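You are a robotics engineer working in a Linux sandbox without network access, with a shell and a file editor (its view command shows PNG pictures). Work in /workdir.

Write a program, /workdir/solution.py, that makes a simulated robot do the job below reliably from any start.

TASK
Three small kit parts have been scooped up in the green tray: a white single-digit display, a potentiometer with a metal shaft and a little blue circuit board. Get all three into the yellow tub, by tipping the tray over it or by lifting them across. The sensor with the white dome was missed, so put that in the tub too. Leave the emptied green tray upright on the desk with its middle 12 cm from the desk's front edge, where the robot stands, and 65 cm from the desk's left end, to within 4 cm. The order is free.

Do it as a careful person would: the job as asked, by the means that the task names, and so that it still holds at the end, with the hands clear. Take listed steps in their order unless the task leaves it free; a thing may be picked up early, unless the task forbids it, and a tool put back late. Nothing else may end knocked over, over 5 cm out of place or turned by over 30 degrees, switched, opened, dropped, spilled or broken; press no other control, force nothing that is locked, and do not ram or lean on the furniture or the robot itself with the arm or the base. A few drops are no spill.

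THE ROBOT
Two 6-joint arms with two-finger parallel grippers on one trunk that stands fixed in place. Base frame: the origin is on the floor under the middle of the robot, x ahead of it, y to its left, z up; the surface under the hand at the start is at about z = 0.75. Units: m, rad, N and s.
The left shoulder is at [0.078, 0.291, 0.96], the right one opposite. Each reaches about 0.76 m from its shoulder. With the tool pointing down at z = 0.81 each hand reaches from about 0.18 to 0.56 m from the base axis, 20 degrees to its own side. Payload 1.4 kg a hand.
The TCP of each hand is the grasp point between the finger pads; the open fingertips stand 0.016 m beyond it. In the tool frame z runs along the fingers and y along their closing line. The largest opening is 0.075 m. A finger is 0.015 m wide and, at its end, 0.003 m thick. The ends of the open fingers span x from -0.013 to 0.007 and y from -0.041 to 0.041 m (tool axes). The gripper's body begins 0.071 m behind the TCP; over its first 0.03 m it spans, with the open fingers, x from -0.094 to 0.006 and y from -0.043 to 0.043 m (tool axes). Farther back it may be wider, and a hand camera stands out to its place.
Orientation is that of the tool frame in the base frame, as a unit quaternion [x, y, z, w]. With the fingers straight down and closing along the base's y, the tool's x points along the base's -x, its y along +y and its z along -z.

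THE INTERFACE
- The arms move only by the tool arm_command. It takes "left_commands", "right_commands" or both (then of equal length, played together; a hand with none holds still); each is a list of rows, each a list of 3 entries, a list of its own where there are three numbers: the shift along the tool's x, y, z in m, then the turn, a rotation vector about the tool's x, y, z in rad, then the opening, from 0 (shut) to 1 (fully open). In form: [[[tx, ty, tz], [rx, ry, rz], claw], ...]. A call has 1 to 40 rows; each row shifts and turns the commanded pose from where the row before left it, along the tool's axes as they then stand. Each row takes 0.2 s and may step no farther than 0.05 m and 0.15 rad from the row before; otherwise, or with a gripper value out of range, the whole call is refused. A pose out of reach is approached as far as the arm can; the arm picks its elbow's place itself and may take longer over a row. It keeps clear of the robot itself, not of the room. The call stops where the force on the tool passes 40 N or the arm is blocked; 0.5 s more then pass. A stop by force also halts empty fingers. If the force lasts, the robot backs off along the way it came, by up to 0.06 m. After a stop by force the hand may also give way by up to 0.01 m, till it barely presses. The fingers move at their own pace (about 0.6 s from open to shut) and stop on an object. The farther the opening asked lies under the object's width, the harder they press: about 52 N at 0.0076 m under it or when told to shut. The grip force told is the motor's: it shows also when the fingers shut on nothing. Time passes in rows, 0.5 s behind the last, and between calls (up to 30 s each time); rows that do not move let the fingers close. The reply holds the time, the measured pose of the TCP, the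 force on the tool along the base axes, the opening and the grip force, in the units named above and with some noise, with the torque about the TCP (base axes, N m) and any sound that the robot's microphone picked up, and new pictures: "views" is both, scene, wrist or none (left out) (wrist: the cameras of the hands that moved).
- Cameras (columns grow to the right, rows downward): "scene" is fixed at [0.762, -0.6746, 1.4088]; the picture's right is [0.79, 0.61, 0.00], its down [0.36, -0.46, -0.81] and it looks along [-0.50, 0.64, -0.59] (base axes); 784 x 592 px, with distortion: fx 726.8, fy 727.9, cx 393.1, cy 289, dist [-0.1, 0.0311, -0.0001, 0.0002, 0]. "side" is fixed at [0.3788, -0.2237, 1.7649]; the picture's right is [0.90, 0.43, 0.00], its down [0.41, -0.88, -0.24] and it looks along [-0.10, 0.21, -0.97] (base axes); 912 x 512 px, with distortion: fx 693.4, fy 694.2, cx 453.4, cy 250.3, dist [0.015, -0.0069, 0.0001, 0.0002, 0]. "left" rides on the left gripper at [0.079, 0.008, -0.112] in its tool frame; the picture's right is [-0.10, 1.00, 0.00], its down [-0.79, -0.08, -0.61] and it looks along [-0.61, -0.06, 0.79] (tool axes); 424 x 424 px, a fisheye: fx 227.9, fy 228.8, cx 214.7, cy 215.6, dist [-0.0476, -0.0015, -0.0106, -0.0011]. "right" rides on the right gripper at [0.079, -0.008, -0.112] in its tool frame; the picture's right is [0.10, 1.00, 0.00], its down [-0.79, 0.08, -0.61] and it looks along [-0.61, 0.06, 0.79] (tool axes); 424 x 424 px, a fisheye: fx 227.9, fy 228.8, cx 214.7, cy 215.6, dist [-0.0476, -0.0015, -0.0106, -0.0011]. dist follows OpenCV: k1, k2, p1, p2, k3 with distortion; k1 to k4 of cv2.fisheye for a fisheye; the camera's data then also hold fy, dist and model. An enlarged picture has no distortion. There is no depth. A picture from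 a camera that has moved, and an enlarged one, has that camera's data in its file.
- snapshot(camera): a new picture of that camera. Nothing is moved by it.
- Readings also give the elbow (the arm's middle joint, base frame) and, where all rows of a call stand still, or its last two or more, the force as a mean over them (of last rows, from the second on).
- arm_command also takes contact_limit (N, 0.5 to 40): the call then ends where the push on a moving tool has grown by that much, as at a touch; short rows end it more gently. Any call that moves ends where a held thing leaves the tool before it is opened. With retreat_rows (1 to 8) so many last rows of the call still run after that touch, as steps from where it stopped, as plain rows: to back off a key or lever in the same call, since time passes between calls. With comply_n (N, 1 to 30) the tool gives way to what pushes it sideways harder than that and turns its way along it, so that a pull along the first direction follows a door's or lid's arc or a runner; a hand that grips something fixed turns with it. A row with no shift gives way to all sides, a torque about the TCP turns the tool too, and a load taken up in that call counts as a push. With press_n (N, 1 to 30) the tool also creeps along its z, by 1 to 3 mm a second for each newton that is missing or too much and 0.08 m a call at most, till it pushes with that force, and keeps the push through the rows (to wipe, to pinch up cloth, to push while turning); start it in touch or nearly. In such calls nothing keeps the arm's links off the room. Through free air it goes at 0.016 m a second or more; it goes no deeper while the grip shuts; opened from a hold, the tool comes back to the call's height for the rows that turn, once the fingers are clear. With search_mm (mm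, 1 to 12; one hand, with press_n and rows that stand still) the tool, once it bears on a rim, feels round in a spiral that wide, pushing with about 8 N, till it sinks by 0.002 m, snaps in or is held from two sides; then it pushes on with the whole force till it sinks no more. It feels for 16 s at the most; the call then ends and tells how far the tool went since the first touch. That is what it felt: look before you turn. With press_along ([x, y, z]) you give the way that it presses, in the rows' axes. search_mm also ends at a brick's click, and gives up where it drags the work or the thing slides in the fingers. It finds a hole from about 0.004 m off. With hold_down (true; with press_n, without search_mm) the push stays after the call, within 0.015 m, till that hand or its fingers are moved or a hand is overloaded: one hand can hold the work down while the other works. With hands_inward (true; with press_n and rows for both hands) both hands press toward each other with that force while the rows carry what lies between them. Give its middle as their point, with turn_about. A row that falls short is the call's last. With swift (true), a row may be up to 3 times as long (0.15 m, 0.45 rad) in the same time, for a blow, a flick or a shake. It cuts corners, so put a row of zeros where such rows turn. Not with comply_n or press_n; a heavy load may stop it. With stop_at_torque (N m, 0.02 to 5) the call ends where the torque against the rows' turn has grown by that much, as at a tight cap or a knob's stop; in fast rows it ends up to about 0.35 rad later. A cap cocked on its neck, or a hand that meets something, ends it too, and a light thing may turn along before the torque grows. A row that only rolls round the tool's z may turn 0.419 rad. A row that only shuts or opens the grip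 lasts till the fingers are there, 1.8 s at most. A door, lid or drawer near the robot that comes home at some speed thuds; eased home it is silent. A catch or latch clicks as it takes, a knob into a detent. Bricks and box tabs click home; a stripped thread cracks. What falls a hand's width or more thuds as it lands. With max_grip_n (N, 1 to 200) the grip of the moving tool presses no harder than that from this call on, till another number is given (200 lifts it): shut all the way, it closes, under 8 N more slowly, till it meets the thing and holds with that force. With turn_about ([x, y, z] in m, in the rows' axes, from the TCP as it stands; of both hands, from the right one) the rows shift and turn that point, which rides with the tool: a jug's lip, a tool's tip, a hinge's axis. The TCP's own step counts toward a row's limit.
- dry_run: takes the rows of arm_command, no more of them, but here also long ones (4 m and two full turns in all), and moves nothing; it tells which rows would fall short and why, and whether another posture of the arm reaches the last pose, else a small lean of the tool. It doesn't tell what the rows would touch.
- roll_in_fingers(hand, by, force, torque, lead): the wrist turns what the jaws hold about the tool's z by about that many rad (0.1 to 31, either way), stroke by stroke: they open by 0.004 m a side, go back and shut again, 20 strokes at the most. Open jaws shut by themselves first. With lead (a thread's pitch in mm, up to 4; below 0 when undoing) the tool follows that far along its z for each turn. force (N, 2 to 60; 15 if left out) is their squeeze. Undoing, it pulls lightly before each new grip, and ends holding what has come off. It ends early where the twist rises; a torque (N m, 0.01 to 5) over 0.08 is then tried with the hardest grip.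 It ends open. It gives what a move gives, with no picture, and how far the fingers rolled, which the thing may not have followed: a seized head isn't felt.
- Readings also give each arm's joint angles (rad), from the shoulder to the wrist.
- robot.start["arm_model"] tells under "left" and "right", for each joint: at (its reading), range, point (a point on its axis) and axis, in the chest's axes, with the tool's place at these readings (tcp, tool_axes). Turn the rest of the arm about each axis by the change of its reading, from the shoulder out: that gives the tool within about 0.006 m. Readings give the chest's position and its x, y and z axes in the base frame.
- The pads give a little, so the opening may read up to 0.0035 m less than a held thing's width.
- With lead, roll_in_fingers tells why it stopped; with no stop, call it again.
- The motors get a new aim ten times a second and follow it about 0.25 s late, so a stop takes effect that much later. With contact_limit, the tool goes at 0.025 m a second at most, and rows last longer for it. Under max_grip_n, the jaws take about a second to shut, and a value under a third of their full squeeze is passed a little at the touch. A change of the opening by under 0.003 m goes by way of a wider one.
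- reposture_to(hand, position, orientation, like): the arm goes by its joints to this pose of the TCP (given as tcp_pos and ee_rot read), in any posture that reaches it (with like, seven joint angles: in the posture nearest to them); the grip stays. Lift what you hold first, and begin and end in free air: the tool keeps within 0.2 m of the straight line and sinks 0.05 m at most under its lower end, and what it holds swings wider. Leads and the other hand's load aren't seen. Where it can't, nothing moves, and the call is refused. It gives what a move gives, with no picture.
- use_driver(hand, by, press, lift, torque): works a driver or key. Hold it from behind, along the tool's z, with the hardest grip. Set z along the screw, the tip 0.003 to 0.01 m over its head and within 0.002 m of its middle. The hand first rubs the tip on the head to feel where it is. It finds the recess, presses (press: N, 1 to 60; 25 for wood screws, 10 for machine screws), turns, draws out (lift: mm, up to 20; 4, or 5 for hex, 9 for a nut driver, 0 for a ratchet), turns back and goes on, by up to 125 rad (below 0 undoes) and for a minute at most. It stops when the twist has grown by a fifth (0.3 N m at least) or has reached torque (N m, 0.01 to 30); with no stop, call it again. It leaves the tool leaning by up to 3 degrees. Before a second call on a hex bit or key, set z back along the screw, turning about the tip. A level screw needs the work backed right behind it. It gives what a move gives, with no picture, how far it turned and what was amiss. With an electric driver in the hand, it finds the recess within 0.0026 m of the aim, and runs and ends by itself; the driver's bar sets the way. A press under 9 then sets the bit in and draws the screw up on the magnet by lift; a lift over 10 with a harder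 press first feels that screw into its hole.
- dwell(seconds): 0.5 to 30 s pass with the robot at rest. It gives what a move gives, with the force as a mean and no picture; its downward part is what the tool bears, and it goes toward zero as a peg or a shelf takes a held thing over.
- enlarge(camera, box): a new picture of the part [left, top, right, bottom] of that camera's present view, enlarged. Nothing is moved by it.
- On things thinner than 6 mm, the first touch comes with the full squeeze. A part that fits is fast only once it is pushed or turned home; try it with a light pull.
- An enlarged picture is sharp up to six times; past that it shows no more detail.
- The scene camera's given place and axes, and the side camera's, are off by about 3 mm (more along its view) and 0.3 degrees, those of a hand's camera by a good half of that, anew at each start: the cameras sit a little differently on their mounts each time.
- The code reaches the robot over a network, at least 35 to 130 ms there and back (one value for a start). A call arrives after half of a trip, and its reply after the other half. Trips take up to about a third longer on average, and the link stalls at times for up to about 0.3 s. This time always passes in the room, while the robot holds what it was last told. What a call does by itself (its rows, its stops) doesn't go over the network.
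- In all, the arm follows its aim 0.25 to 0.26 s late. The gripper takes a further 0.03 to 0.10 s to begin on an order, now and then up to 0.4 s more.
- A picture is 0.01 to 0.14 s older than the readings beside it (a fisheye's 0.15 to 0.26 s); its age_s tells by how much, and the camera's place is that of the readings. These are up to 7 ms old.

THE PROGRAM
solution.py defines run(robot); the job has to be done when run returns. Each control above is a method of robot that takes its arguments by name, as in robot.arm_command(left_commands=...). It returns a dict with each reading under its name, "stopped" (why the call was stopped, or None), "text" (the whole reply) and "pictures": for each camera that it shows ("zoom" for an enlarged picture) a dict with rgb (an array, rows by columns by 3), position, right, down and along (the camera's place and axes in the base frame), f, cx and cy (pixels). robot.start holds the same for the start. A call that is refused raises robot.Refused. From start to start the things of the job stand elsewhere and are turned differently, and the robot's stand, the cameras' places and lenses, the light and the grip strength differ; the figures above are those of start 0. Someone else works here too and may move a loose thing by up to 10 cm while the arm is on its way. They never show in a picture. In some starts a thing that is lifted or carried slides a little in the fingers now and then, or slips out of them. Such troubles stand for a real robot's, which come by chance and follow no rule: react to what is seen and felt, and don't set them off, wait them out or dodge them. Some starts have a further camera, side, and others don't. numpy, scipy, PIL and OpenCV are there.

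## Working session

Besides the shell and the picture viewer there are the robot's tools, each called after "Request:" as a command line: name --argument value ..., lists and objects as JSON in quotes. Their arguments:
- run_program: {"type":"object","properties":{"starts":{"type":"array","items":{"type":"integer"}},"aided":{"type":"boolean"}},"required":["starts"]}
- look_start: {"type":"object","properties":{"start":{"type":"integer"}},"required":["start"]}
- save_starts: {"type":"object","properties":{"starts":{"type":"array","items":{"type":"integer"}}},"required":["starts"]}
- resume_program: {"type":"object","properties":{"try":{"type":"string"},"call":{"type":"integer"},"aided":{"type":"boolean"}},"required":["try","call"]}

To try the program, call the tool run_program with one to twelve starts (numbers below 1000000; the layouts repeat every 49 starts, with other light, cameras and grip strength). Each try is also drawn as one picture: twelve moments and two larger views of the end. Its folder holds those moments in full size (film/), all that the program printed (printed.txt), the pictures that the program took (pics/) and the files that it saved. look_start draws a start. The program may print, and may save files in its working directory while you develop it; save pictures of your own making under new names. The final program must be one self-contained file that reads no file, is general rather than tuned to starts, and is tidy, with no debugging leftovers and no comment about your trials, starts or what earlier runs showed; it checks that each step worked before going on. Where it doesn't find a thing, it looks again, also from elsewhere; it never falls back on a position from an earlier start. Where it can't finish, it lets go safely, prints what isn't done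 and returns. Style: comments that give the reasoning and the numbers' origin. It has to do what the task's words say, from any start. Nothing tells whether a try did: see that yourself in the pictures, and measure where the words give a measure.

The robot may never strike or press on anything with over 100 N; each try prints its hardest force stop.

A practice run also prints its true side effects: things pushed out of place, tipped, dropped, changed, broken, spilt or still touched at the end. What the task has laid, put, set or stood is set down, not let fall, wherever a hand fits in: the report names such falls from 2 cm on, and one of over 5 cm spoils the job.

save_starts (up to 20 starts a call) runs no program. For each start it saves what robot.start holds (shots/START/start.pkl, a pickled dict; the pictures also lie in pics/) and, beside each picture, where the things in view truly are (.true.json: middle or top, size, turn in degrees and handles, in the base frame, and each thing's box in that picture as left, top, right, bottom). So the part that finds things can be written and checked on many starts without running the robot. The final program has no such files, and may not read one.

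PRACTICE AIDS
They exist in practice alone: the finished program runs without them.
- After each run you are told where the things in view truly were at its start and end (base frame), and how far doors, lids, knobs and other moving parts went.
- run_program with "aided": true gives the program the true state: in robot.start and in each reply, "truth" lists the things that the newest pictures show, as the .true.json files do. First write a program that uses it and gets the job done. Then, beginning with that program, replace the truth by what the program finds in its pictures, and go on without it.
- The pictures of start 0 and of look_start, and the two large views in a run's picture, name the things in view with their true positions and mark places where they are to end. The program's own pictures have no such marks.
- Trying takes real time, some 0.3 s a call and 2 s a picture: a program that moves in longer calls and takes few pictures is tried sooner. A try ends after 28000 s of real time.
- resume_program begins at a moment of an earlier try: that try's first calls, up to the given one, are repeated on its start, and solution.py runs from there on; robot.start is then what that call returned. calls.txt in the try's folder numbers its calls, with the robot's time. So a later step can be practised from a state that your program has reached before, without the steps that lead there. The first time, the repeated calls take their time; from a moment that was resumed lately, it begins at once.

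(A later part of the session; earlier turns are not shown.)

Request:
run_program --starts '[5047,5049,5057,5064,5082,5094,5055,5053,5061,5059,5060,5074]' --aided false

```text
start 5047: the program ran to its end; ended at 328 s after 196 calls; force stops 0; side effects: none; picture: runs/065_start5047/film.png
truly, at the start (base frame, m): motion sensor middle [0.619, -0.107, 0.764], turned -34.0 degrees; spent cell tub top [0.281, -0.13, 0.752], turned 21.0 degrees; motor driver board middle [0.437, 0.1, 0.76], turned -90.0 degrees; single-digit display middle [0.375, 0.097, 0.759], turned -90.0 degrees; potentiometer middle [0.406, 0.105, 0.762], turned -90.0 degrees; parts tray middle [0.392, 0.11, 0.763], turned 0.0 degrees; desk middle [0.65, -0.2, 0.375], turned -90.0 degrees; remote nine key middle [0.506, -0.332, 0.759], slid to -0.0 (shut 0.0, open 0.0); remote up key middle [0.528, -0.378, 0.759], slid to -0.0 (shut 0.0, open 0.0); remote down key middle [0.523, -0.359, 0.759], slid to -0.0 (shut 0.0, open 0.0); remote two key middle [0.521, -0.35, 0.759], slid to -0.0 (shut 0.0, open 0.0); spent cell tub middle [0.281, -0.13, 0.775], turned 21.0 degrees; sleeved remote control middle [0.519, -0.344, 0.756], turned -168.0 degrees; left kit box clip middle [0.557, 0.261, 0.766], turned to 80.0 degrees (shut 0.0, open 80.0); fresh alkaline cell middle [0.557, -0.49, 0.761], turned -90.0 degrees; kit box lid middle [0.592, 0.164, 0.772], turned to 186.0 degrees (shut 0.0, open 186.0)
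truly, at the end (base frame, m): motion sensor middle [0.266, -0.136, 0.766], turned -52.0 degrees; spent cell tub top [0.281, -0.13, 0.752], turned 21.0 degrees; motor driver board middle [0.303, -0.139, 0.758], turned 178.0 degrees; single-digit display middle [0.272, -0.152, 0.758], turned -147.0 degrees; potentiometer middle [0.292, -0.112, 0.76], turned 179.0 degrees; parts tray middle [0.281, 0.118, 0.762], turned -1.0 degrees; desk middle [0.65, -0.2, 0.375], turned -90.0 degrees; fan rig switch middle [0.499, -0.67, 0.779], slid to 0.0 (shut 0.0, open 0.008); remote nine key middle [0.506, -0.332, 0.759], slid to -0.0 (shut 0.0, open 0.0); remote up key middle [0.528, -0.378, 0.759], slid to -0.0 (shut 0.0, open 0.0); remote down key middle [0.523, -0.359, 0.759], slid to -0.0 (shut 0.0, open 0.0); pliers middle [0.492, 0.66, 0.758], turned -98.0 degrees; remote two key middle [0.521, -0.35, 0.759], slid to -0.0 (shut 0.0, open 0.0); sleeved remote control middle [0.519, -0.344, 0.756], turned -168.0 degrees; fresh alkaline cell middle [0.557, -0.49, 0.761], turned -90.0 degrees; fresh alkaline cell middle [0.574, -0.49, 0.761], turned -90.0 degrees
truly, parts that move: remote nine key slides from 0 (shut) to 0 (open) mm: -0 at the start, -0 to -0 on the way, -0 at the end; remote up key slides from 0 (shut) to 0 (open) mm: -0 at the start, -0 to -0 on the way, -0 at the end; remote down key slides from 0 (shut) to 0 (open) mm: -0 at the start, -0 to -0 on the way, -0 at the end; remote two key slides from 0 (shut) to 0 (open) mm: -0 at the start, -0 to -0 on the way, -0 at the end; left kit box clip turns from 0 (shut) to 80 (open) degrees: 80 at the start, 80 to 80 on the way, 80 at the end; kit box lid turns from 0 (shut) to 186 (open) degrees: 186 at the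 start, 186 to 186 on the way, 186 at the end; fan rig switch slides from 0 (shut) to 8 (open) mm: 0 at the start, 0 to 0 on the way, 0 at the end; potentiometer shaft turns from 0 (shut) to 300 (open) degrees: 0 at the start, 0 to 0 on the way, 0 at the end
Done.

start 5049: the program ran to its end; ended at 390 s after 238 calls; force stops 0; side effects: none; picture: runs/065_start5049/film.png
truly, at the start (base frame, m): motion sensor middle [0.619, -0.107, 0.764], turned -34.0 degrees; spent cell tub top [0.349, -0.062, 0.752], turned -136.0 degrees; motor driver board middle [0.437, 0.1, 0.76], turned -90.0 degrees; single-digit display middle [0.375, 0.097, 0.759], turned -90.0 degrees; potentiometer middle [0.406, 0.105, 0.762], turned -90.0 degrees; parts tray middle [0.392, 0.11, 0.763], turned 0.0 degrees; desk middle [0.65, -0.2, 0.375], turned -90.0 degrees; potentiometer shaft middle [0.418, 0.1, 0.762], turned to 0.0 degrees (shut 0.0, open 300.0); spent cell tub middle [0.349, -0.062, 0.775], turned -136.0 degrees; remote right key middle [0.515, -0.37, 0.759], slid to -0.0 (shut 0.0, open 0.0); remote three key middle [0.511, -0.352, 0.759], slid to -0.0 (shut 0.0, open 0.0); remote six key middle [0.509, -0.342, 0.759], slid to -0.0 (shut 0.0, open 0.0); remote nine key middle [0.506, -0.332, 0.759], slid to -0.0 (shut 0.0, open 0.0); remote hash key middle [0.504, -0.323, 0.759], slid to -0.0 (shut 0.0, open 0.0); remote ok key middle [0.526, -0.368, 0.759], slid to -0.0 (shut 0.0, open 0.0); remote down key middle [0.523, -0.359, 0.759], slid to -0.0 (shut 0.0, open 0.0)
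truly, at the end (base frame, m): motion sensor middle [0.339, -0.077, 0.766], turned -57.0 degrees; spent cell tub top [0.349, -0.062, 0.752], turned -136.0 degrees; motor driver board middle [0.351, -0.058, 0.758], turned -129.0 degrees; single-digit display middle [0.331, -0.045, 0.758], turned -128.0 degrees; potentiometer middle [0.372, -0.069, 0.762], turned -121.0 degrees; parts tray middle [0.284, 0.105, 0.762], turned -1.0 degrees; desk middle [0.65, -0.2, 0.375], turned -90.0 degrees; remote right key middle [0.515, -0.37, 0.759], slid to -0.0 (shut 0.0, open 0.0); remote three key middle [0.511, -0.352, 0.759], slid to -0.0 (shut 0.0, open 0.0); remote six key middle [0.509, -0.342, 0.759], slid to -0.0 (shut 0.0, open 0.0); remote nine key middle [0.506, -0.332, 0.759], slid to -0.0 (shut 0.0, open 0.0); remote hash key middle [0.504, -0.323, 0.759], slid to -0.0 (shut 0.0, open 0.0); remote up key middle [0.528, -0.378, 0.759], slid to -0.0 (shut 0.0, open 0.0); remote ok key middle [0.526, -0.368, 0.759], slid to -0.0 (shut 0.0, open 0.0); remote down key middle [0.523, -0.359, 0.759], slid to -0.0 (shut 0.0, open 0.0); remote two key middle [0.521, -0.35, 0.759], slid to -0.0 (shut 0.0, open 0.0)
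truly, parts that move: potentiometer shaft turns from 0 (shut) to 300 (open) degrees: 0 at the start, 0 to 0 on the way, 0 at the end; remote right key slides from 0 (shut) to 0 (open) mm: -0 at the start, -0 to -0 on the way, -0 at the end; remote three key slides from 0 (shut) to 0 (open) mm: -0 at the start, -0 to -0 on the way, -0 at the end; remote six key slides from 0 (shut) to 0 (open) mm: -0 at the start, -0 to -0 on the way, -0 at the end; remote nine key slides from 0 (shut) to 0 (open) mm: -0 at the start, -0 to -0 on the way, -0 at the end; remote hash key slides from 0 (shut) to 0 (open) mm: -0 at the start, -0 to -0 on the way, -0 at the end; remote ok key slides from 0 (shut) to 0 (open) mm: -0 at the start, -0 to -0 on the way, -0 at the end; remote down key slides from 0 (shut) to 0 (open) mm: -0 at the start, -0 to -0 on the way, -0 at the end
Trouble in take_sensor: the fingers met something on their way in
Done.

start 5057: the program ran to its end; ended at 338 s after 207 calls; force stops 0; side effects: none; picture: runs/065_start5057/film.png
truly, at the start (base frame, m): motion sensor middle [0.619, -0.007, 0.764], turned -34.0 degrees; spent cell tub top [0.294, 0.047, 0.752], turned -124.0 degrees; motor driver board middle [0.437, 0.2, 0.76], turned -90.0 degrees; single-digit display middle [0.375, 0.197, 0.759], turned -90.0 degrees; potentiometer middle [0.406, 0.205, 0.762], turned -90.0 degrees; parts tray middle [0.393, 0.21, 0.763], turned 0.0 degrees; desk middle [0.65, -0.1, 0.375], turned -90.0 degrees; spent cell tub middle [0.294, 0.047, 0.775], turned -124.0 degrees; fresh alkaline cell middle [0.557, -0.39, 0.761], turned -90.0 degrees; remote nine key middle [0.506, -0.232, 0.759], slid to -0.0 (shut 0.0, open 0.0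); remote hash key middle [0.504, -0.223, 0.759], slid to -0.0 (shut 0.0, open 0.0); sleeved remote control middle [0.52, -0.244, 0.756], turned -168.0 degrees; remote eight key middle [0.517, -0.23, 0.759], slid to -0.0 (shut 0.0, open 0.0); remote zero key middle [0.515, -0.221, 0.759], slid to -0.0 (shut 0.0, open 0.0); fresh alkaline cell middle [0.574, -0.39, 0.761], turned -90.0 degrees; remote seven key middle [0.528, -0.228, 0.759], slid to -0.0 (shut 0.0, open 0.0)
truly, at the end (base frame, m): motion sensor middle [0.301, 0.06, 0.77], turned -39.0 degrees; spent cell tub top [0.296, 0.046, 0.752], turned -125.0 degrees; motor driver board middle [0.299, 0.04, 0.758], turned -134.0 degrees; single-digit display middle [0.275, 0.059, 0.758], turned -128.0 degrees; potentiometer middle [0.327, 0.049, 0.762], turned -84.0 degrees; parts tray middle [0.281, 0.189, 0.762], turned 0.0 degrees; desk middle [0.65, -0.1, 0.375], turned -90.0 degrees; fan rig switch middle [0.499, -0.57, 0.779], slid to 0.0 (shut 0.0, open 0.008); speed knob middle [0.495, -0.656, 0.782], turned to 0.0 degrees (shut 0.0, open 270.0); fan rig shaft middle [0.538, -0.624, 0.821], turned to 0.0 degrees (shut 0.0, open 360.0); fan rig middle [0.52, -0.61, 0.783], turned -90.0 degrees; fresh alkaline cell middle [0.557, -0.39, 0.761], turned -90.0 degrees; cell tester test button middle [0.478, -0.757, 0.773], slid to -0.0 (shut 0.0, open 0.002); fresh alkaline cell middle [0.574, -0.39, 0.761], turned -90.0 degrees; fresh alkaline cell middle [0.591, -0.39, 0.761], turned -90.0 degrees; remote nine key middle [0.506, -0.232, 0.759], slid to -0.0 (shut 0.0, open 0.0)
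truly, parts that move: remote nine key slides from 0 (shut) to 0 (open) mm: -0 at the start, -0 to -0 on the way, -0 at the end; remote hash key slides from 0 (shut) to 0 (open) mm: -0 at the start, -0 to -0 on the way, -0 at the end; remote eight key slides from 0 (shut) to 0 (open) mm: -0 at the start, -0 to -0 on the way, -0 at the end; remote zero key slides from 0 (shut) to 0 (open) mm: -0 at the start, -0 to -0 on the way, -0 at the end; remote seven key slides from 0 (shut) to 0 (open) mm: -0 at the start, -0 to -0 on the way, -0 at the end; kit box lid turns from 0 (shut) to 186 (open) degrees: 186 at the start, 186 to 186 on the way, 186 at the end; remote star key slides from 0 (shut) to 0 (open) mm: -0 at the start, -0 to -0 on the way, -0 at the end; speed knob turns from 0 (shut) to 270 (open) degrees: 0 at the start, 0 to 0 on the way, 0 at the end
Done.

start 5064: the program ran to its end; ended at 355 s after 217 calls; force stops 0; side effects: none; picture: runs/065_start5064/film.png
truly, at the start (base frame, m): motion sensor middle [0.619, -0.057, 0.764], turned -34.0 degrees; spent cell tub top [0.36, -0.065, 0.752], turned 21.0 degrees; motor driver board middle [0.437, 0.15, 0.76], turned -90.0 degrees; single-digit display middle [0.375, 0.147, 0.759], turned -90.0 degrees; potentiometer middle [0.406, 0.155, 0.762], turned -90.0 degrees; parts tray middle [0.392, 0.16, 0.763], turned 0.0 degrees; desk middle [0.65, -0.15, 0.375], turned -90.0 degrees; left kit box clip middle [0.557, 0.311, 0.766], turned to 80.0 degrees (shut 0.0, open 80.0); sleeved remote control middle [0.52, -0.294, 0.756], turned -168.0 degrees; fresh alkaline cell middle [0.558, -0.44, 0.761], turned -90.0 degrees; kit box lid middle [0.592, 0.214, 0.772],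 turned to 186.0 degrees (shut 0.0, open 186.0); fan rig switch middle [0.499, -0.62, 0.779], slid to 0.0 (shut 0.0, open 0.008); fresh alkaline cell middle [0.574, -0.44, 0.761], turned -90.0 degrees; spent cell tub middle [0.36, -0.065, 0.775], turned 21.0 degrees; fresh alkaline cell middle [0.592, -0.44, 0.761], turned -90.0 degrees; jumper wire middle [0.534, 0.021, 0.755], turned 0.0 degrees
truly, at the end (base frame, m): motion sensor middle [0.371, -0.068, 0.77], turned -65.0 degrees; spent cell tub top [0.36, -0.065, 0.752], turned 21.0 degrees; motor driver board middle [0.364, -0.08, 0.758], turned -166.0 degrees; single-digit display middle [0.356, -0.053, 0.758], turned -159.0 degrees; potentiometer middle [0.336, -0.071, 0.762], turned 127.0 degrees; parts tray middle [0.288, 0.163, 0.762], turned -1.0 degrees; desk middle [0.65, -0.15, 0.375], turned -90.0 degrees; fan rig switch middle [0.499, -0.62, 0.779], slid to 0.0 (shut 0.0, open 0.008); speed knob middle [0.495, -0.706, 0.782], turned to 0.0 degrees (shut 0.0, open 270.0); fresh alkaline cell middle [0.558, -0.44, 0.761], turned -90.0 degrees; fan rig middle [0.52, -0.66, 0.783], turned -90.0 degrees; fresh alkaline cell middle [0.574, -0.44, 0.761], turned -90.0 degrees; sleeved remote control middle [0.52, -0.294, 0.756], turned -168.0 degrees; pliers middle [0.492, 0.71, 0.758], turned -98.0 degrees; fresh alkaline cell middle [0.592, -0.44, 0.761], turned -90.0 degrees; left kit box clip middle [0.557, 0.311, 0.766], turned to 80.0 degrees (shut 0.0, open 80.0)
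truly, parts that move: left kit box clip turns from 0 (shut) to 80 (open) degrees: 80 at the start, 80 to 80 on the way, 80 at the end; kit box lid turns from 0 (shut) to 186 (open) degrees: 186 at the start, 186 to 186 on the way, 186 at the end; fan rig switch slides from 0 (shut) to 8 (open) mm: 0 at the start, 0 to 0 on the way, 0 at the end; speed knob turns from 0 (shut) to 270 (open) degrees: 0 at the start, 0 to 0 on the way, 0 at the end; potentiometer shaft turns from 0 (shut) to 300 (open) degrees: 0 at the start, 0 to 0 on the way, 0 at the end; fan rig shaft turns from 0 (shut) to 360 (open) degrees: 0 at the start, 0 to 0 on the way, 0 at the end; contact spring slides from 0 (shut) to 8 (open) mm: -0 at the start, -0 to -0 on the way, -0 at the end
Done.

start 5082: the program ran to its end; ended at 355 s after 220 calls; force stops 0; side effects: none; picture: runs/065_start5082/film.png
truly, at the start (base frame, m): motion sensor middle [0.619, -0.057, 0.764], turned -34.0 degrees; spent cell tub top [0.362, -0.083, 0.752], turned -128.0 degrees; motor driver board middle [0.437, 0.15, 0.76], turned -90.0 degrees; single-digit display middle [0.375, 0.147, 0.759], turned -90.0 degrees; potentiometer middle [0.406, 0.155, 0.762], turned -90.0 degrees; parts tray middle [0.392, 0.16, 0.763], turned 0.0 degrees; desk middle [0.65, -0.15, 0.375], turned -90.0 degrees; remote three key middle [0.511, -0.302, 0.759], slid to -0.0 (shut 0.0, open 0.0); sleeved remote control middle [0.52, -0.294, 0.756], turned -168.0 degrees; fresh alkaline cell middle [0.557, -0.44, 0.761], turned -90.0 degrees; kit box lid middle [0.592, 0.214, 0.772], turned to 186.0 degrees (shut 0.0, open 186.0); fan rig switch middle [0.499, -0.62, 0.779], slid to 0.0 (shut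 0.0, open 0.008); fresh alkaline cell middle [0.574, -0.44, 0.761], turned -90.0 degrees; fresh alkaline cell middle [0.591, -0.44, 0.761], turned -90.0 degrees; jumper wire middle [0.534, 0.021, 0.755], turned 0.0 degrees; jumper wire middle [0.538, 0.024, 0.755], turned 0.0 degrees
truly, at the end (base frame, m): motion sensor middle [0.369, -0.069, 0.769], turned -40.0 degrees; spent cell tub top [0.36, -0.081, 0.752], turned -128.0 degrees; motor driver board middle [0.348, -0.096, 0.758], turned 150.0 degrees; single-digit display middle [0.373, -0.088, 0.758], turned -134.0 degrees; potentiometer middle [0.347, -0.065, 0.76], turned -126.0 degrees; parts tray middle [0.279, 0.161, 0.762], turned 0.0 degrees; desk middle [0.65, -0.15, 0.375], turned -90.0 degrees; fan rig switch middle [0.499, -0.62, 0.779], slid to 0.0 (shut 0.0, open 0.008); fresh alkaline cell middle [0.557, -0.44, 0.761], turned -90.0 degrees; speed knob middle [0.495, -0.706, 0.782], turned to 0.0 degrees (shut 0.0, open 270.0); fan rig shaft middle [0.538, -0.674, 0.821], turned to 0.0 degrees (shut 0.0, open 360.0); remote three key middle [0.511, -0.302, 0.759], slid to -0.0 (shut 0.0, open 0.0); fan rig middle [0.52, -0.66, 0.783], turned -90.0 degrees; fresh alkaline cell middle [0.574, -0.44, 0.761], turned -90.0 degrees; sleeved remote control middle [0.52, -0.294, 0.756], turned -168.0 degrees; pliers middle [0.492, 0.71, 0.758], turned -98.0 degrees
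truly, parts that move: remote three key slides from 0 (shut) to 0 (open) mm: -0 at the start, -0 to -0 on the way, -0 at the end; kit box lid turns from 0 (shut) to 186 (open) degrees: 186 at the start, 186 to 186 on the way, 186 at the end; fan rig switch slides from 0 (shut) to 8 (open) mm: 0 at the start, 0 to 0 on the way, 0 at the end; speed knob turns from 0 (shut) to 270 (open) degrees: 0 at the start, 0 to 0 on the way, 0 at the end; fan rig shaft turns from 0 (shut) to 360 (open) degrees: 0 at the start, 0 to 0 on the way, 0 at the end; potentiometer shaft turns from 0 (shut) to 300 (open) degrees: 0 at the start, 0 to 0 on the way, 0 at the end; left kit box clip turns from 0 (shut) to 80 (open) degrees: 80 at the start, 80 to 80 on the way, 80 at the end; contact spring slides from 0 (shut) to 8 (open) mm: -0 at the start, -0 to -0 on the way, -0 at the end
Done.

start 5094: the program ran to its end; ended at 383 s after 244 calls; force stops 0; side effects: none; picture: runs/065_start5094/film.png
truly, at the start (base frame, m): motion sensor middle [0.719, -0.057, 0.764], turned -34.0 degrees; spent cell tub top [0.384, -0.038, 0.752], turned 51.0 degrees; motor driver board middle [0.537, 0.15, 0.76], turned -90.0 degrees; single-digit display middle [0.475, 0.147, 0.759], turned -90.0 degrees; potentiometer middle [0.506, 0.155, 0.762], turned -90.0 degrees; parts tray middle [0.492, 0.16, 0.763], turned 0.0 degrees; desk middle [0.75, -0.15, 0.375], turned -90.0 degrees; spent cell tub middle [0.384, -0.038, 0.775], turned 51.0 degrees; remote three key middle [0.611, -0.302, 0.759], slid to -0.0 (shut 0.0, open 0.0); remote six key middle [0.609, -0.292, 0.759], slid to -0.0 (shut 0.0, open 0.0); remote nine key middle [0.606, -0.282, 0.759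], slid to -0.0 (shut 0.0, open 0.0); remote hash key middle [0.604, -0.272, 0.759], slid to -0.0 (shut 0.0, open 0.0); fan rig switch middle [0.599, -0.62, 0.779], slid to 0.0 (shut 0.0, open 0.008); remote down key middle [0.624, -0.309, 0.759], slid to -0.0 (shut 0.0, open 0.0); remote two key middle [0.621, -0.299, 0.759], slid to -0.0 (shut 0.0, open 0.0); remote five key middle [0.619, -0.29, 0.759], slid to -0.0 (shut 0.0, open 0.0)
truly, at the end (base frame, m): motion sensor middle [0.371, -0.052, 0.769], turned -38.0 degrees; spent cell tub top [0.384, -0.038, 0.752], turned 51.0 degrees; motor driver board middle [0.387, -0.048, 0.758], turned -137.0 degrees; single-digit display middle [0.373, -0.023, 0.758], turned -122.0 degrees; potentiometer middle [0.403, -0.029, 0.762], turned -79.0 degrees; parts tray middle [0.381, 0.147, 0.762], turned 0.0 degrees; desk middle [0.75, -0.15, 0.375], turned -90.0 degrees; fan rig switch middle [0.599, -0.62, 0.779], slid to 0.0 (shut 0.0, open 0.008)
truly, parts that move: remote three key slides from 0 (shut) to 0 (open) mm: -0 at the start, -0 to -0 on the way, -0 at the end; remote six key slides from 0 (shut) to 0 (open) mm: -0 at the start, -0 to -0 on the way, -0 at the end; remote nine key slides from 0 (shut) to 0 (open) mm: -0 at the start, -0 to -0 on the way, -0 at the end; remote hash key slides from 0 (shut) to 0 (open) mm: -0 at the start, -0 to -0 on the way, -0 at the end; fan rig switch slides from 0 (shut) to 8 (open) mm: 0 at the start, 0 to 0 on the way, 0 at the end; remote down key slides from 0 (shut) to 0 (open) mm: -0 at the start, -0 to -0 on the way, -0 at the end; remote two key slides from 0 (shut) to 0 (open) mm: -0 at the start, -0 to -0 on the way, -0 at the end; remote five key slides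 from 0 (shut) to 0 (open) mm: -0 at the start, -0 to -0 on the way, -0 at the end
Done.

start 5055: the program ran to its end; ended at 381 s after 231 calls; force stops 0; side effects: none; picture: runs/065_start5055/film.png
truly, at the start (base frame, m): motion sensor middle [0.719, -0.007, 0.764], turned -34.0 degrees; spent cell tub top [0.374, 0.068, 0.752], turned 136.0 degrees; motor driver board middle [0.537, 0.2, 0.76], turned -90.0 degrees; single-digit display middle [0.475, 0.197, 0.759], turned -90.0 degrees; potentiometer middle [0.506, 0.205, 0.762], turned -90.0 degrees; parts tray middle [0.493, 0.21, 0.763], turned 0.0 degrees; desk middle [0.75, -0.1, 0.375], turned -90.0 degrees; spent cell tub middle [0.374, 0.068, 0.775], turned 136.0 degrees; potentiometer shaft middle [0.518, 0.2, 0.762], turned to 0.0 degrees (shut 0.0, open 300.0); fan rig switch middle [0.599, -0.57, 0.779], slid to 0.0 (shut 0.0, open 0.008); fresh alkaline cell middle [0.657, -0.39, 0.761], turned -90.0 degrees; sleeved remote control middle [0.62, -0.244, 0.756], turned -168.0 degrees; jumper wire middle [0.634, 0.071, 0.755], turned 0.0 degrees; jumper wire middle [0.638, 0.074, 0.755], turned 0.0 degrees; fresh alkaline cell middle [0.674, -0.39, 0.761], turned -90.0 degrees; fan rig shaft middle [0.638, -0.624, 0.821], turned to 0.0 degrees (shut 0.0, open 360.0)
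truly, at the end (base frame, m): motion sensor middle [0.377, 0.061, 0.771], turned -39.0 degrees; spent cell tub top [0.379, 0.072, 0.752], turned 137.0 degrees; motor driver board middle [0.386, 0.078, 0.758], turned 133.0 degrees; single-digit display middle [0.355, 0.082, 0.758], turned 172.0 degrees; potentiometer middle [0.372, 0.051, 0.76], turned -115.0 degrees; parts tray middle [0.386, 0.2, 0.762], turned 0.0 degrees; desk middle [0.75, -0.1, 0.375], turned -90.0 degrees; fan rig switch middle [0.599, -0.57, 0.779], slid to 0.0 (shut 0.0, open 0.008); speed knob middle [0.595, -0.656, 0.782], turned to 0.0 degrees (shut 0.0, open 270.0)
truly, parts that move: potentiometer shaft turns from 0 (shut) to 300 (open) degrees: 0 at the start, 0 to 0 on the way, 0 at the end; fan rig switch slides from 0 (shut) to 8 (open) mm: 0 at the start, 0 to 0 on the way, 0 at the end; fan rig shaft turns from 0 (shut) to 360 (open) degrees: 0 at the start, 0 to 0 on the way, 0 at the end; speed knob turns from 0 (shut) to 270 (open) degrees: 0 at the start, 0 to 0 on the way, 0 at the end; kit box lid turns from 0 (shut) to 186 (open) degrees: 186 at the start, 186 to 186 on the way, 186 at the end; left kit box clip turns from 0 (shut) to 80 (open) degrees: 80 at the start, 80 to 80 on the way, 80 at the end; contact spring slides from 0 (shut) to 8 (open) mm: -0 at the start, -0 to -0 on the way, -0 at the end
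Done.

start 5053: the program ran to its end; ended at 363 s after 215 calls; force stops 0; side effects: none; picture: runs/065_start5053/film.png
truly, at the start (base frame, m): motion sensor middle [0.433, -0.514, 0.764], turned -79.0 degrees; spent cell tub top [0.207, -0.235, 0.752], turned -18.0 degrees; motor driver board middle [0.45, -0.238, 0.76], turned -135.0 degrees; single-digit display middle [0.404, -0.197, 0.759], turned -135.0 degrees; potentiometer middle [0.432, -0.213, 0.762], turned -135.0 degrees; parts tray middle [0.426, -0.2, 0.763], turned -45.0 degrees; desk middle [0.389, -0.601, 0.375], turned -135.0 degrees; spent cell tub middle [0.207, -0.235, 0.775], turned -18.0 degrees; sealed character display pack middle [0.258, -0.49, 0.761], turned -45.0 degrees; sealed controller board pack middle [0.372, -0.456, 0.76], turned -45.0 degrees; jumper wire middle [0.427, -0.398, 0.755], turned -45.0 degrees; jumper wire middle [0.433, -0.399, 0.755], turned -45.0 degrees; potentiometer shaft middle [0.437, -0.225, 0.762], turned to 0.0 degrees (shut 0.0, open 300.0); ultrasonic sensor middle [0.345, -0.498, 0.759], turned -150.0 degrees; sealed diode pack middle [0.321, -0.532, 0.758], turned -45.0 degrees; rainbow ribbon cable middle [0.459, -0.413, 0.766], turned -45.0 degrees
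truly, at the end (base frame, m): motion sensor middle [0.226, -0.255, 0.768], turned -141.0 degrees; spent cell tub top [0.207, -0.235, 0.752], turned -18.0 degrees; motor driver board middle [0.211, -0.235, 0.758], turned 83.0 degrees; single-digit display middle [0.183, -0.246, 0.758], turned -86.0 degrees; potentiometer middle [0.21, -0.242, 0.767], turned 132.0 degrees; parts tray middle [0.338, -0.136, 0.762], turned -43.0 degrees; desk middle [0.389, -0.601, 0.375], turned -135.0 degrees; sealed character display pack middle [0.258, -0.49, 0.761], turned -45.0 degrees; sealed diode pack middle [0.321, -0.532, 0.758], turned -45.0 degrees; zip bag with a servo middle [0.286, -0.595, 0.76], turned -45.0 degrees; ultrasonic sensor middle [0.345, -0.498, 0.759], turned -150.0 degrees; sleeved remote control middle [0.195, -0.611, 0.756], turned 147.0 degrees; propeller middle [0.34, -0.563, 0.757], turned -45.0 degrees; sealed controller board pack middle [0.372, -0.456, 0.76], turned -45.0 degrees; zip bag with a motor middle [0.245, -0.651, 0.76], turned -45.0 degrees; black battery lead middle [0.396, -0.578, 0.755]
truly, parts that move: potentiometer shaft turns from 0 (shut) to 300 (open) degrees: 0 at the start, 0 to 0 on the way, 0 at the end; remote zero key slides from 0 (shut) to 0 (open) mm: -0 at the start, -0 to -0 on the way, -0 at the end; remote star key slides from 0 (shut) to 0 (open) mm: -0 at the start, -0 to -0 on the way, -0 at the end; remote eight key slides from 0 (shut) to 0 (open) mm: -0 at the start, -0 to -0 on the way, -0 at the end; remote seven key slides from 0 (shut) to 0 (open) mm: -0 at the start, -0 to -0 on the way, -0 at the end; remote five key slides from 0 (shut) to 0 (open) mm: -0 at the start, -0 to -0 on the way, -0 at the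 end; kit box lid turns from 0 (shut) to 186 (open) degrees: 186 at the start, 186 to 186 on the way, 186 at the end; left kit box clip turns from 0 (shut) to 80 (open) degrees: 80 at the start, 80 to 80 on the way, 80 at the end
Done.

start 5061: the program ran to its end; ended at 478 s after 253 calls; force stops 0; side effects: none; picture: runs/065_start5061/film.png
truly, at the start (base frame, m): motion sensor middle [0.468, -0.478, 0.764], turned -79.0 degrees; spent cell tub top [0.202, -0.167, 0.752], turned 132.0 degrees; motor driver board middle [0.485, -0.203, 0.76], turned -135.0 degrees; single-digit display middle [0.44, -0.161, 0.759], turned -135.0 degrees; potentiometer middle [0.467, -0.178, 0.762], turned -135.0 degrees; parts tray middle [0.461, -0.164, 0.763], turned -45.0 degrees; desk middle [0.424, -0.566, 0.375], turned -135.0 degrees; spent cell tub middle [0.202, -0.167, 0.775], turned 132.0 degrees; sealed character display pack middle [0.293, -0.455, 0.761], turned -45.0 degrees; sealed controller board pack middle [0.407, -0.421, 0.76], turned -45.0 degrees; sealed diode pack middle [0.356, -0.496, 0.758], turned -45.0 degrees; ultrasonic sensor middle [0.38, -0.463, 0.759], turned -150.0 degrees; jumper wire middle [0.463, -0.363, 0.755], turned -45.0 degrees; jumper wire middle [0.468, -0.364, 0.755], turned -45.0 degrees; rainbow ribbon cable middle [0.495, -0.378, 0.766], turned -45.0 degrees; remote star key middle [0.253, -0.562, 0.759], slid to -0.0 (shut 0.0, open 0.0)
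truly, at the end (base frame, m): motion sensor middle [0.183, -0.166, 0.766], turned -104.0 degrees; spent cell tub top [0.202, -0.167, 0.752], turned 132.0 degrees; motor driver board middle [0.2, -0.173, 0.758], turned 87.0 degrees; single-digit display middle [0.201, -0.138, 0.758], turned -53.0 degrees; potentiometer middle [0.214, -0.152, 0.76], turned 142.0 degrees; parts tray middle [0.408, -0.067, 0.762], turned -45.0 degrees; desk middle [0.424, -0.566, 0.375], turned -135.0 degrees; sealed character display pack middle [0.293, -0.455, 0.761], turned -45.0 degrees; sleeved remote control middle [0.23, -0.575, 0.756], turned 147.0 degrees; zip bag with a servo middle [0.322, -0.559, 0.76], turned -45.0 degrees; zip bag with a motor middle [0.281, -0.616, 0.76], turned -45.0 degrees; sealed diode pack middle [0.356, -0.496, 0.758], turned -45.0 degrees; propeller middle [0.375, -0.527, 0.757], turned -45.0 degrees; ultrasonic sensor middle [0.38, -0.463, 0.759], turned -150.0 degrees; breadboard middle [0.353, -0.645, 0.766], turned -52.0 degrees; sealed controller board pack middle [0.407, -0.421, 0.76], turned -45.0 degrees
truly, parts that move: remote star key slides from 0 (shut) to 0 (open) mm: -0 at the start, -0 to -0 on the way, -0 at the end; kit box lid turns from 0 (shut) to 186 (open) degrees: 186 at the start, 186 to 186 on the way, 186 at the end; potentiometer shaft turns from 0 (shut) to 300 (open) degrees: 0 at the start, 0 to 0 on the way, 0 at the end; left kit box clip turns from 0 (shut) to 80 (open) degrees: 80 at the start, 80 to 80 on the way, 80 at the end; remote seven key slides from 0 (shut) to 0 (open) mm: -0 at the start, -0 to -0 on the way, -0 at the end; remote four key slides from 0 (shut) to 0 (open) mm: -0 at the start, -0 to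 -0 on the way, -0 at the end; remote down key slides from 0 (shut) to 0 (open) mm: -0 at the start, -0 to -0 on the way, -0 at the end; remote one key slides from 0 (shut) to 0 (open) mm: -0 at the start, -0 to -0 on the way, -0 at the end
Trouble in find_goal: the desk's left end was not seen
Done.

start 5059: the program ran to its end; ended at 381 s after 232 calls; force stops 0; side effects: none; picture: runs/065_start5059/film.png
truly, at the start (base frame, m): motion sensor middle [0.645, -0.302, 0.764], turned -79.0 degrees; spent cell tub top [0.366, -0.014, 0.752], turned 170.0 degrees; motor driver board middle [0.662, -0.026, 0.76], turned -135.0 degrees; single-digit display middle [0.617, 0.016, 0.759], turned -135.0 degrees; potentiometer middle [0.644, -0.001, 0.762], turned -135.0 degrees; parts tray middle [0.638, 0.012, 0.763], turned -45.0 degrees; desk middle [0.601, -0.389, 0.375], turned -135.0 degrees; spent cell tub middle [0.366, -0.014, 0.775], turned 170.0 degrees; fresh alkaline cell middle [0.331, -0.529, 0.761], turned -135.0 degrees; fresh alkaline cell middle [0.343, -0.541, 0.761], turned -135.0 degrees; fresh alkaline cell middle [0.355, -0.553, 0.761], turned -135.0 degrees; remote up key middle [0.39, -0.429, 0.759], slid to -0.0 (shut 0.0, open 0.0); remote right key middle [0.386, -0.414, 0.759], slid to -0.0 (shut 0.0, open 0.0); fresh alkaline cell middle [0.367, -0.565, 0.761], turned -135.0 degrees; tray of fresh cells middle [0.361, -0.559, 0.76], turned -135.0 degrees; fan rig switch middle [0.162, -0.614, 0.779], slid to 0.0 (shut 0.0, open 0.008)
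truly, at the end (base frame, m): motion sensor middle [0.355, -0.023, 0.767], turned -24.0 degrees; spent cell tub top [0.366, -0.013, 0.752], turned 170.0 degrees; motor driver board middle [0.387, -0.016, 0.758], turned -100.0 degrees; single-digit display middle [0.342, -0.007, 0.758], turned -100.0 degrees; potentiometer middle [0.366, 0.006, 0.762], turned -114.0 degrees; parts tray middle [0.539, 0.09, 0.762], turned -46.0 degrees; desk middle [0.601, -0.389, 0.375], turned -135.0 degrees; fan rig switch middle [0.162, -0.614, 0.779], slid to 0.0 (shut 0.0, open 0.008); fresh alkaline cell middle [0.331, -0.529, 0.761], turned -135.0 degrees; fresh alkaline cell middle [0.343, -0.541, 0.761], turned -135.0 degrees; fan rig shaft middle [0.151, -0.68, 0.821], turned to 0.0 degrees (shut 0.0, open 360.0); fresh alkaline cell middle [0.355, -0.553, 0.761], turned -135.0 degrees; tray of fresh cells middle [0.361, -0.559, 0.76], turned -135.0 degrees; fresh alkaline cell middle [0.367, -0.565, 0.761], turned -135.0 degrees; fan rig middle [0.148, -0.658, 0.783], turned -135.0 degrees; fresh alkaline cell middle [0.379, -0.577, 0.761], turned -135.0 degrees
truly, parts that move: remote up key slides from 0 (shut) to 0 (open) mm: -0 at the start, -0 to -0 on the way, -0 at the end; remote right key slides from 0 (shut) to 0 (open) mm: -0 at the start, -0 to -0 on the way, -0 at the end; fan rig switch slides from 0 (shut) to 8 (open) mm: 0 at the start, 0 to 0 on the way, 0 at the end; remote ok key slides from 0 (shut) to 0 (open) mm: -0 at the start, -0 to -0 on the way, -0 at the end; fan rig shaft turns from 0 (shut) to 360 (open) degrees: 0 at the start, 0 to 0 on the way, 0 at the end; kit box lid turns from 0 (shut) to 186 (open) degrees: 186 at the start, 186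 to 186 on the way, 186 at the end; potentiometer shaft turns from 0 (shut) to 300 (open) degrees: 0 at the start, 0 to 4.4 on the way, 4.4 at the end; contact spring slides from 0 (shut) to 8 (open) mm: -0 at the start, -0 to -0 on the way, -0 at the end
Trouble in take_from_tray: the fingers caught nothing
Done.

start 5060: the program ran to its end; ended at 453 s after 263 calls; force stops 0; side effects: none; picture: runs/065_start5060/film.png
truly, at the start (base frame, m): motion sensor middle [0.669, -0.057, 0.764], turned -34.0 degrees; spent cell tub top [0.349, -0.055, 0.752], turned -28.0 degrees; motor driver board middle [0.487, 0.15, 0.76], turned -90.0 degrees; single-digit display middle [0.425, 0.147, 0.759], turned -90.0 degrees; potentiometer middle [0.456, 0.155, 0.762], turned -90.0 degrees; parts tray middle [0.442, 0.16, 0.763], turned 0.0 degrees; desk middle [0.7, -0.15, 0.375], turned -90.0 degrees; spent cell tub middle [0.349, -0.055, 0.775], turned -28.0 degrees; remote six key middle [0.559, -0.292, 0.759], slid to -0.0 (shut 0.0, open 0.0); remote nine key middle [0.556, -0.282, 0.759], slid to -0.0 (shut 0.0, open 0.0); remote hash key middle [0.554, -0.272, 0.759], slid to -0.0 (shut 0.0, open 0.0); remote five key middle [0.569, -0.29, 0.759], slid to -0.0 (shut 0.0, open 0.0); sleeved remote control middle [0.57, -0.294, 0.756], turned -168.0 degrees; fan rig switch middle [0.549, -0.62, 0.779], slid to 0.0 (shut 0.0, open 0.008); remote eight key middle [0.567, -0.28, 0.759], slid to -0.0 (shut 0.0, open 0.0); remote zero key middle [0.565, -0.27, 0.759], slid to -0.0 (shut 0.0, open 0.0)
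truly, at the end (base frame, m): motion sensor middle [0.341, -0.07, 0.766], turned -33.0 degrees; spent cell tub top [0.35, -0.055, 0.752], turned -28.0 degrees; motor driver board middle [0.348, -0.031, 0.763], turned 92.0 degrees; single-digit display middle [0.328, -0.05, 0.758], turned -124.0 degrees; potentiometer middle [0.364, -0.052, 0.76], turned -134.0 degrees; parts tray middle [0.338, 0.147, 0.762], turned -1.0 degrees; desk middle [0.7, -0.15, 0.375], turned -90.0 degrees; fan rig switch middle [0.549, -0.62, 0.779], slid to 0.0 (shut 0.0, open 0.008); speed knob middle [0.545, -0.706, 0.782], turned to 0.0 degrees (shut 0.0, open 270.0); fan rig middle [0.57, -0.66, 0.783], turned -90.0 degrees; fresh alkaline cell middle [0.608, -0.44, 0.761], turned -90.0 degrees; remote six key middle [0.559, -0.292, 0.759], slid to -0.0 (shut 0.0, open 0.0); remote nine key middle [0.556, -0.282, 0.759], slid to -0.0 (shut 0.0, open 0.0); remote hash key middle [0.554, -0.272, 0.759], slid to -0.0 (shut 0.0, open 0.0); pliers middle [0.542, 0.71, 0.758], turned -98.0 degrees; sleeved remote control middle [0.57, -0.294, 0.756], turned -168.0 degrees
truly, parts that move: remote six key slides from 0 (shut) to 0 (open) mm: -0 at the start, -0 to -0 on the way, -0 at the end; remote nine key slides from 0 (shut) to 0 (open) mm: -0 at the start, -0 to -0 on the way, -0 at the end; remote hash key slides from 0 (shut) to 0 (open) mm: -0 at the start, -0 to -0 on the way, -0 at the end; remote five key slides from 0 (shut) to 0 (open) mm: -0 at the start, -0 to -0 on the way, -0 at the end; fan rig switch slides from 0 (shut) to 8 (open) mm: 0 at the start, 0 to 0 on the way, 0 at the end; remote eight key slides from 0 (shut) to 0 (open) mm: -0 at the start, -0 to -0 on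 the way, -0 at the end; remote zero key slides from 0 (shut) to 0 (open) mm: -0 at the start, -0 to -0 on the way, -0 at the end; speed knob turns from 0 (shut) to 270 (open) degrees: 0 at the start, 0 to 0 on the way, 0 at the end
Trouble in fetch_part: what looked like a dropped thing is none
Trouble in fetch_part: what looked like a dropped thing is none
Trouble in fetch_part: what looked like a dropped thing is none
Trouble in fetch_part: what looked like a dropped thing is none
Not done: only 2 of 3 parts were seen to reach the tub

start 5074: the program ran to its end; ended at 345 s after 207 calls; force stops 0; side effects: none; picture: runs/065_start5074/film.png
truly, at the start (base frame, m): motion sensor middle [0.619, -0.107, 0.764], turned -34.0 degrees; spent cell tub top [0.322, -0.052, 0.752], turned 4.0 degrees; motor driver board middle [0.437, 0.1, 0.76], turned -90.0 degrees; single-digit display middle [0.375, 0.097, 0.759], turned -90.0 degrees; potentiometer middle [0.406, 0.105, 0.762], turned -90.0 degrees; parts tray middle [0.392, 0.11, 0.763], turned 0.0 degrees; desk middle [0.65, -0.2, 0.375], turned -90.0 degrees; left kit box clip middle [0.557, 0.261, 0.766], turned to 80.0 degrees (shut 0.0, open 80.0); remote right key middle [0.515, -0.37, 0.759], slid to -0.0 (shut 0.0, open 0.0); remote three key middle [0.511, -0.352, 0.759], slid to -0.0 (shut 0.0, open 0.0); remote six key middle [0.509, -0.342, 0.759], slid to -0.0 (shut 0.0, open 0.0); remote nine key middle [0.506, -0.332, 0.759], slid to -0.0 (shut 0.0, open 0.0); remote hash key middle [0.504, -0.322, 0.759], slid to -0.0 (shut 0.0, open 0.0); kit box lid middle [0.592, 0.164, 0.772], turned to 186.0 degrees (shut 0.0, open 186.0); remote ok key middle [0.526,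 -0.368, 0.759], slid to -0.0 (shut 0.0, open 0.0); remote up key middle [0.529, -0.378, 0.759], slid to -0.0 (shut 0.0, open 0.0)
truly, at the end (base frame, m): motion sensor middle [0.307, -0.053, 0.767], turned -84.0 degrees; spent cell tub top [0.324, -0.052, 0.752], turned 5.0 degrees; motor driver board middle [0.321, -0.06, 0.758], turned 175.0 degrees; single-digit display middle [0.326, -0.037, 0.758], turned -167.0 degrees; potentiometer middle [0.348, -0.07, 0.762], turned -160.0 degrees; parts tray middle [0.284, 0.107, 0.762], turned 1.0 degrees; desk middle [0.65, -0.2, 0.375], turned -90.0 degrees; remote right key middle [0.515, -0.37, 0.759], slid to -0.0 (shut 0.0, open 0.0); remote three key middle [0.511, -0.352, 0.759], slid to -0.0 (shut 0.0, open 0.0); remote six key middle [0.509, -0.342, 0.759], slid to -0.0 (shut 0.0, open 0.0); pliers middle [0.492, 0.66, 0.758], turned -98.0 degrees; remote nine key middle [0.506, -0.332, 0.759], slid to -0.0 (shut 0.0, open 0.0); remote up key middle [0.529, -0.378, 0.759], slid to -0.0 (shut 0.0, open 0.0); remote hash key middle [0.504, -0.322, 0.759], slid to -0.0 (shut 0.0, open 0.0); remote ok key middle [0.526, -0.368, 0.759], slid to -0.0 (shut 0.0, open 0.0); remote down key middle [0.524, -0.359, 0.759], slid to -0.0 (shut 0.0, open 0.0)
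truly, parts that move: left kit box clip turns from 0 (shut) to 80 (open) degrees: 80 at the start, 80 to 80 on the way, 80 at the end; remote right key slides from 0 (shut) to 0 (open) mm: -0 at the start, -0 to -0 on the way, -0 at the end; remote three key slides from 0 (shut) to 0 (open) mm: -0 at the start, -0 to -0 on the way, -0 at the end; remote six key slides from 0 (shut) to 0 (open) mm: -0 at the start, -0 to -0 on the way, -0 at the end; remote nine key slides from 0 (shut) to 0 (open) mm: -0 at the start, -0 to -0 on the way, -0 at the end; remote hash key slides from 0 (shut) to 0 (open) mm: -0 at the start, -0 to -0 on the way, -0 at the end; kit box lid turns from 0 (shut) to 186 (open) degrees: 186 at the start, 186 to 186 on the way, 186 at the end; remote ok key slides from 0 (shut) to 0 (open) mm: -0 at the start, -0 to -0 on the way, -0 at the end
Done.
```

```bash
cd /workdir; cmp solution.py /tmp/final_065.py && echo same; cat dev/res.py | head -50; ls runs/065_start5061; cat runs/065_start5061/printed.txt; cat runs/065_start5060/printed.txt
```

```text
same
from watch import *
from data import start
def resume(robot,s):
    st=dict(start(s)); st.update({k:v for k,v in robot.start.items() if k not in('pictures',)}); 
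    class R:
        Refused=robot.Refused
        def __getattr__(s,n): return getattr(robot,n)
    r=R(); r.start=start(s); S=Spy(r); J=Job(S); 
    for a in J.arms: a.reading=st; a.aim=a.joints; a.opening=a.width
    S.upd(robot.start); return S,J
def run(robot):
    S,J=resume(robot,23); a=J.arms[1]; a.opening=0; T=S.T
    def show(tag):
        v=a.look(a.pose[0]+.01*a.pose[1][:,2],.035); keep(S,'held',v); p,ax=a.read_pose
        print(tag,round(S.t,1),a.width,a.reading['right_gripper_force'],((T['motion sensor']['c']-p)@ax*1000).round(1),T['motion sensor'].get('tilt'))
    try:
        show('0')
        b=-np.radians(50); place=a.chain.base*[1,1,0]+.25*heading(b)+.96*UP
        path=a.way(a.joints,a.solve(place,tool_axes(b,np.radians(20)))[0])
        for k,p in enumerate(np.array_split(path,5)): a.follow(np.vstack([a.joints,p]),.18); show(k)
    except Trouble as e: print(e)
    dump()
calls.txt
film
film.png
pics
printed.txt
solution.py
Trouble in find_goal: the desk's left end was not seen
Done.
Trouble in fetch_part: what looked like a dropped thing is none
Trouble in fetch_part: what looked like a dropped thing is none
Trouble in fetch_part: what looked like a dropped thing is none
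Trouble in fetch_part: what looked like a dropped thing is none
Not done: only 2 of 3 parts were seen to reach the tub
```

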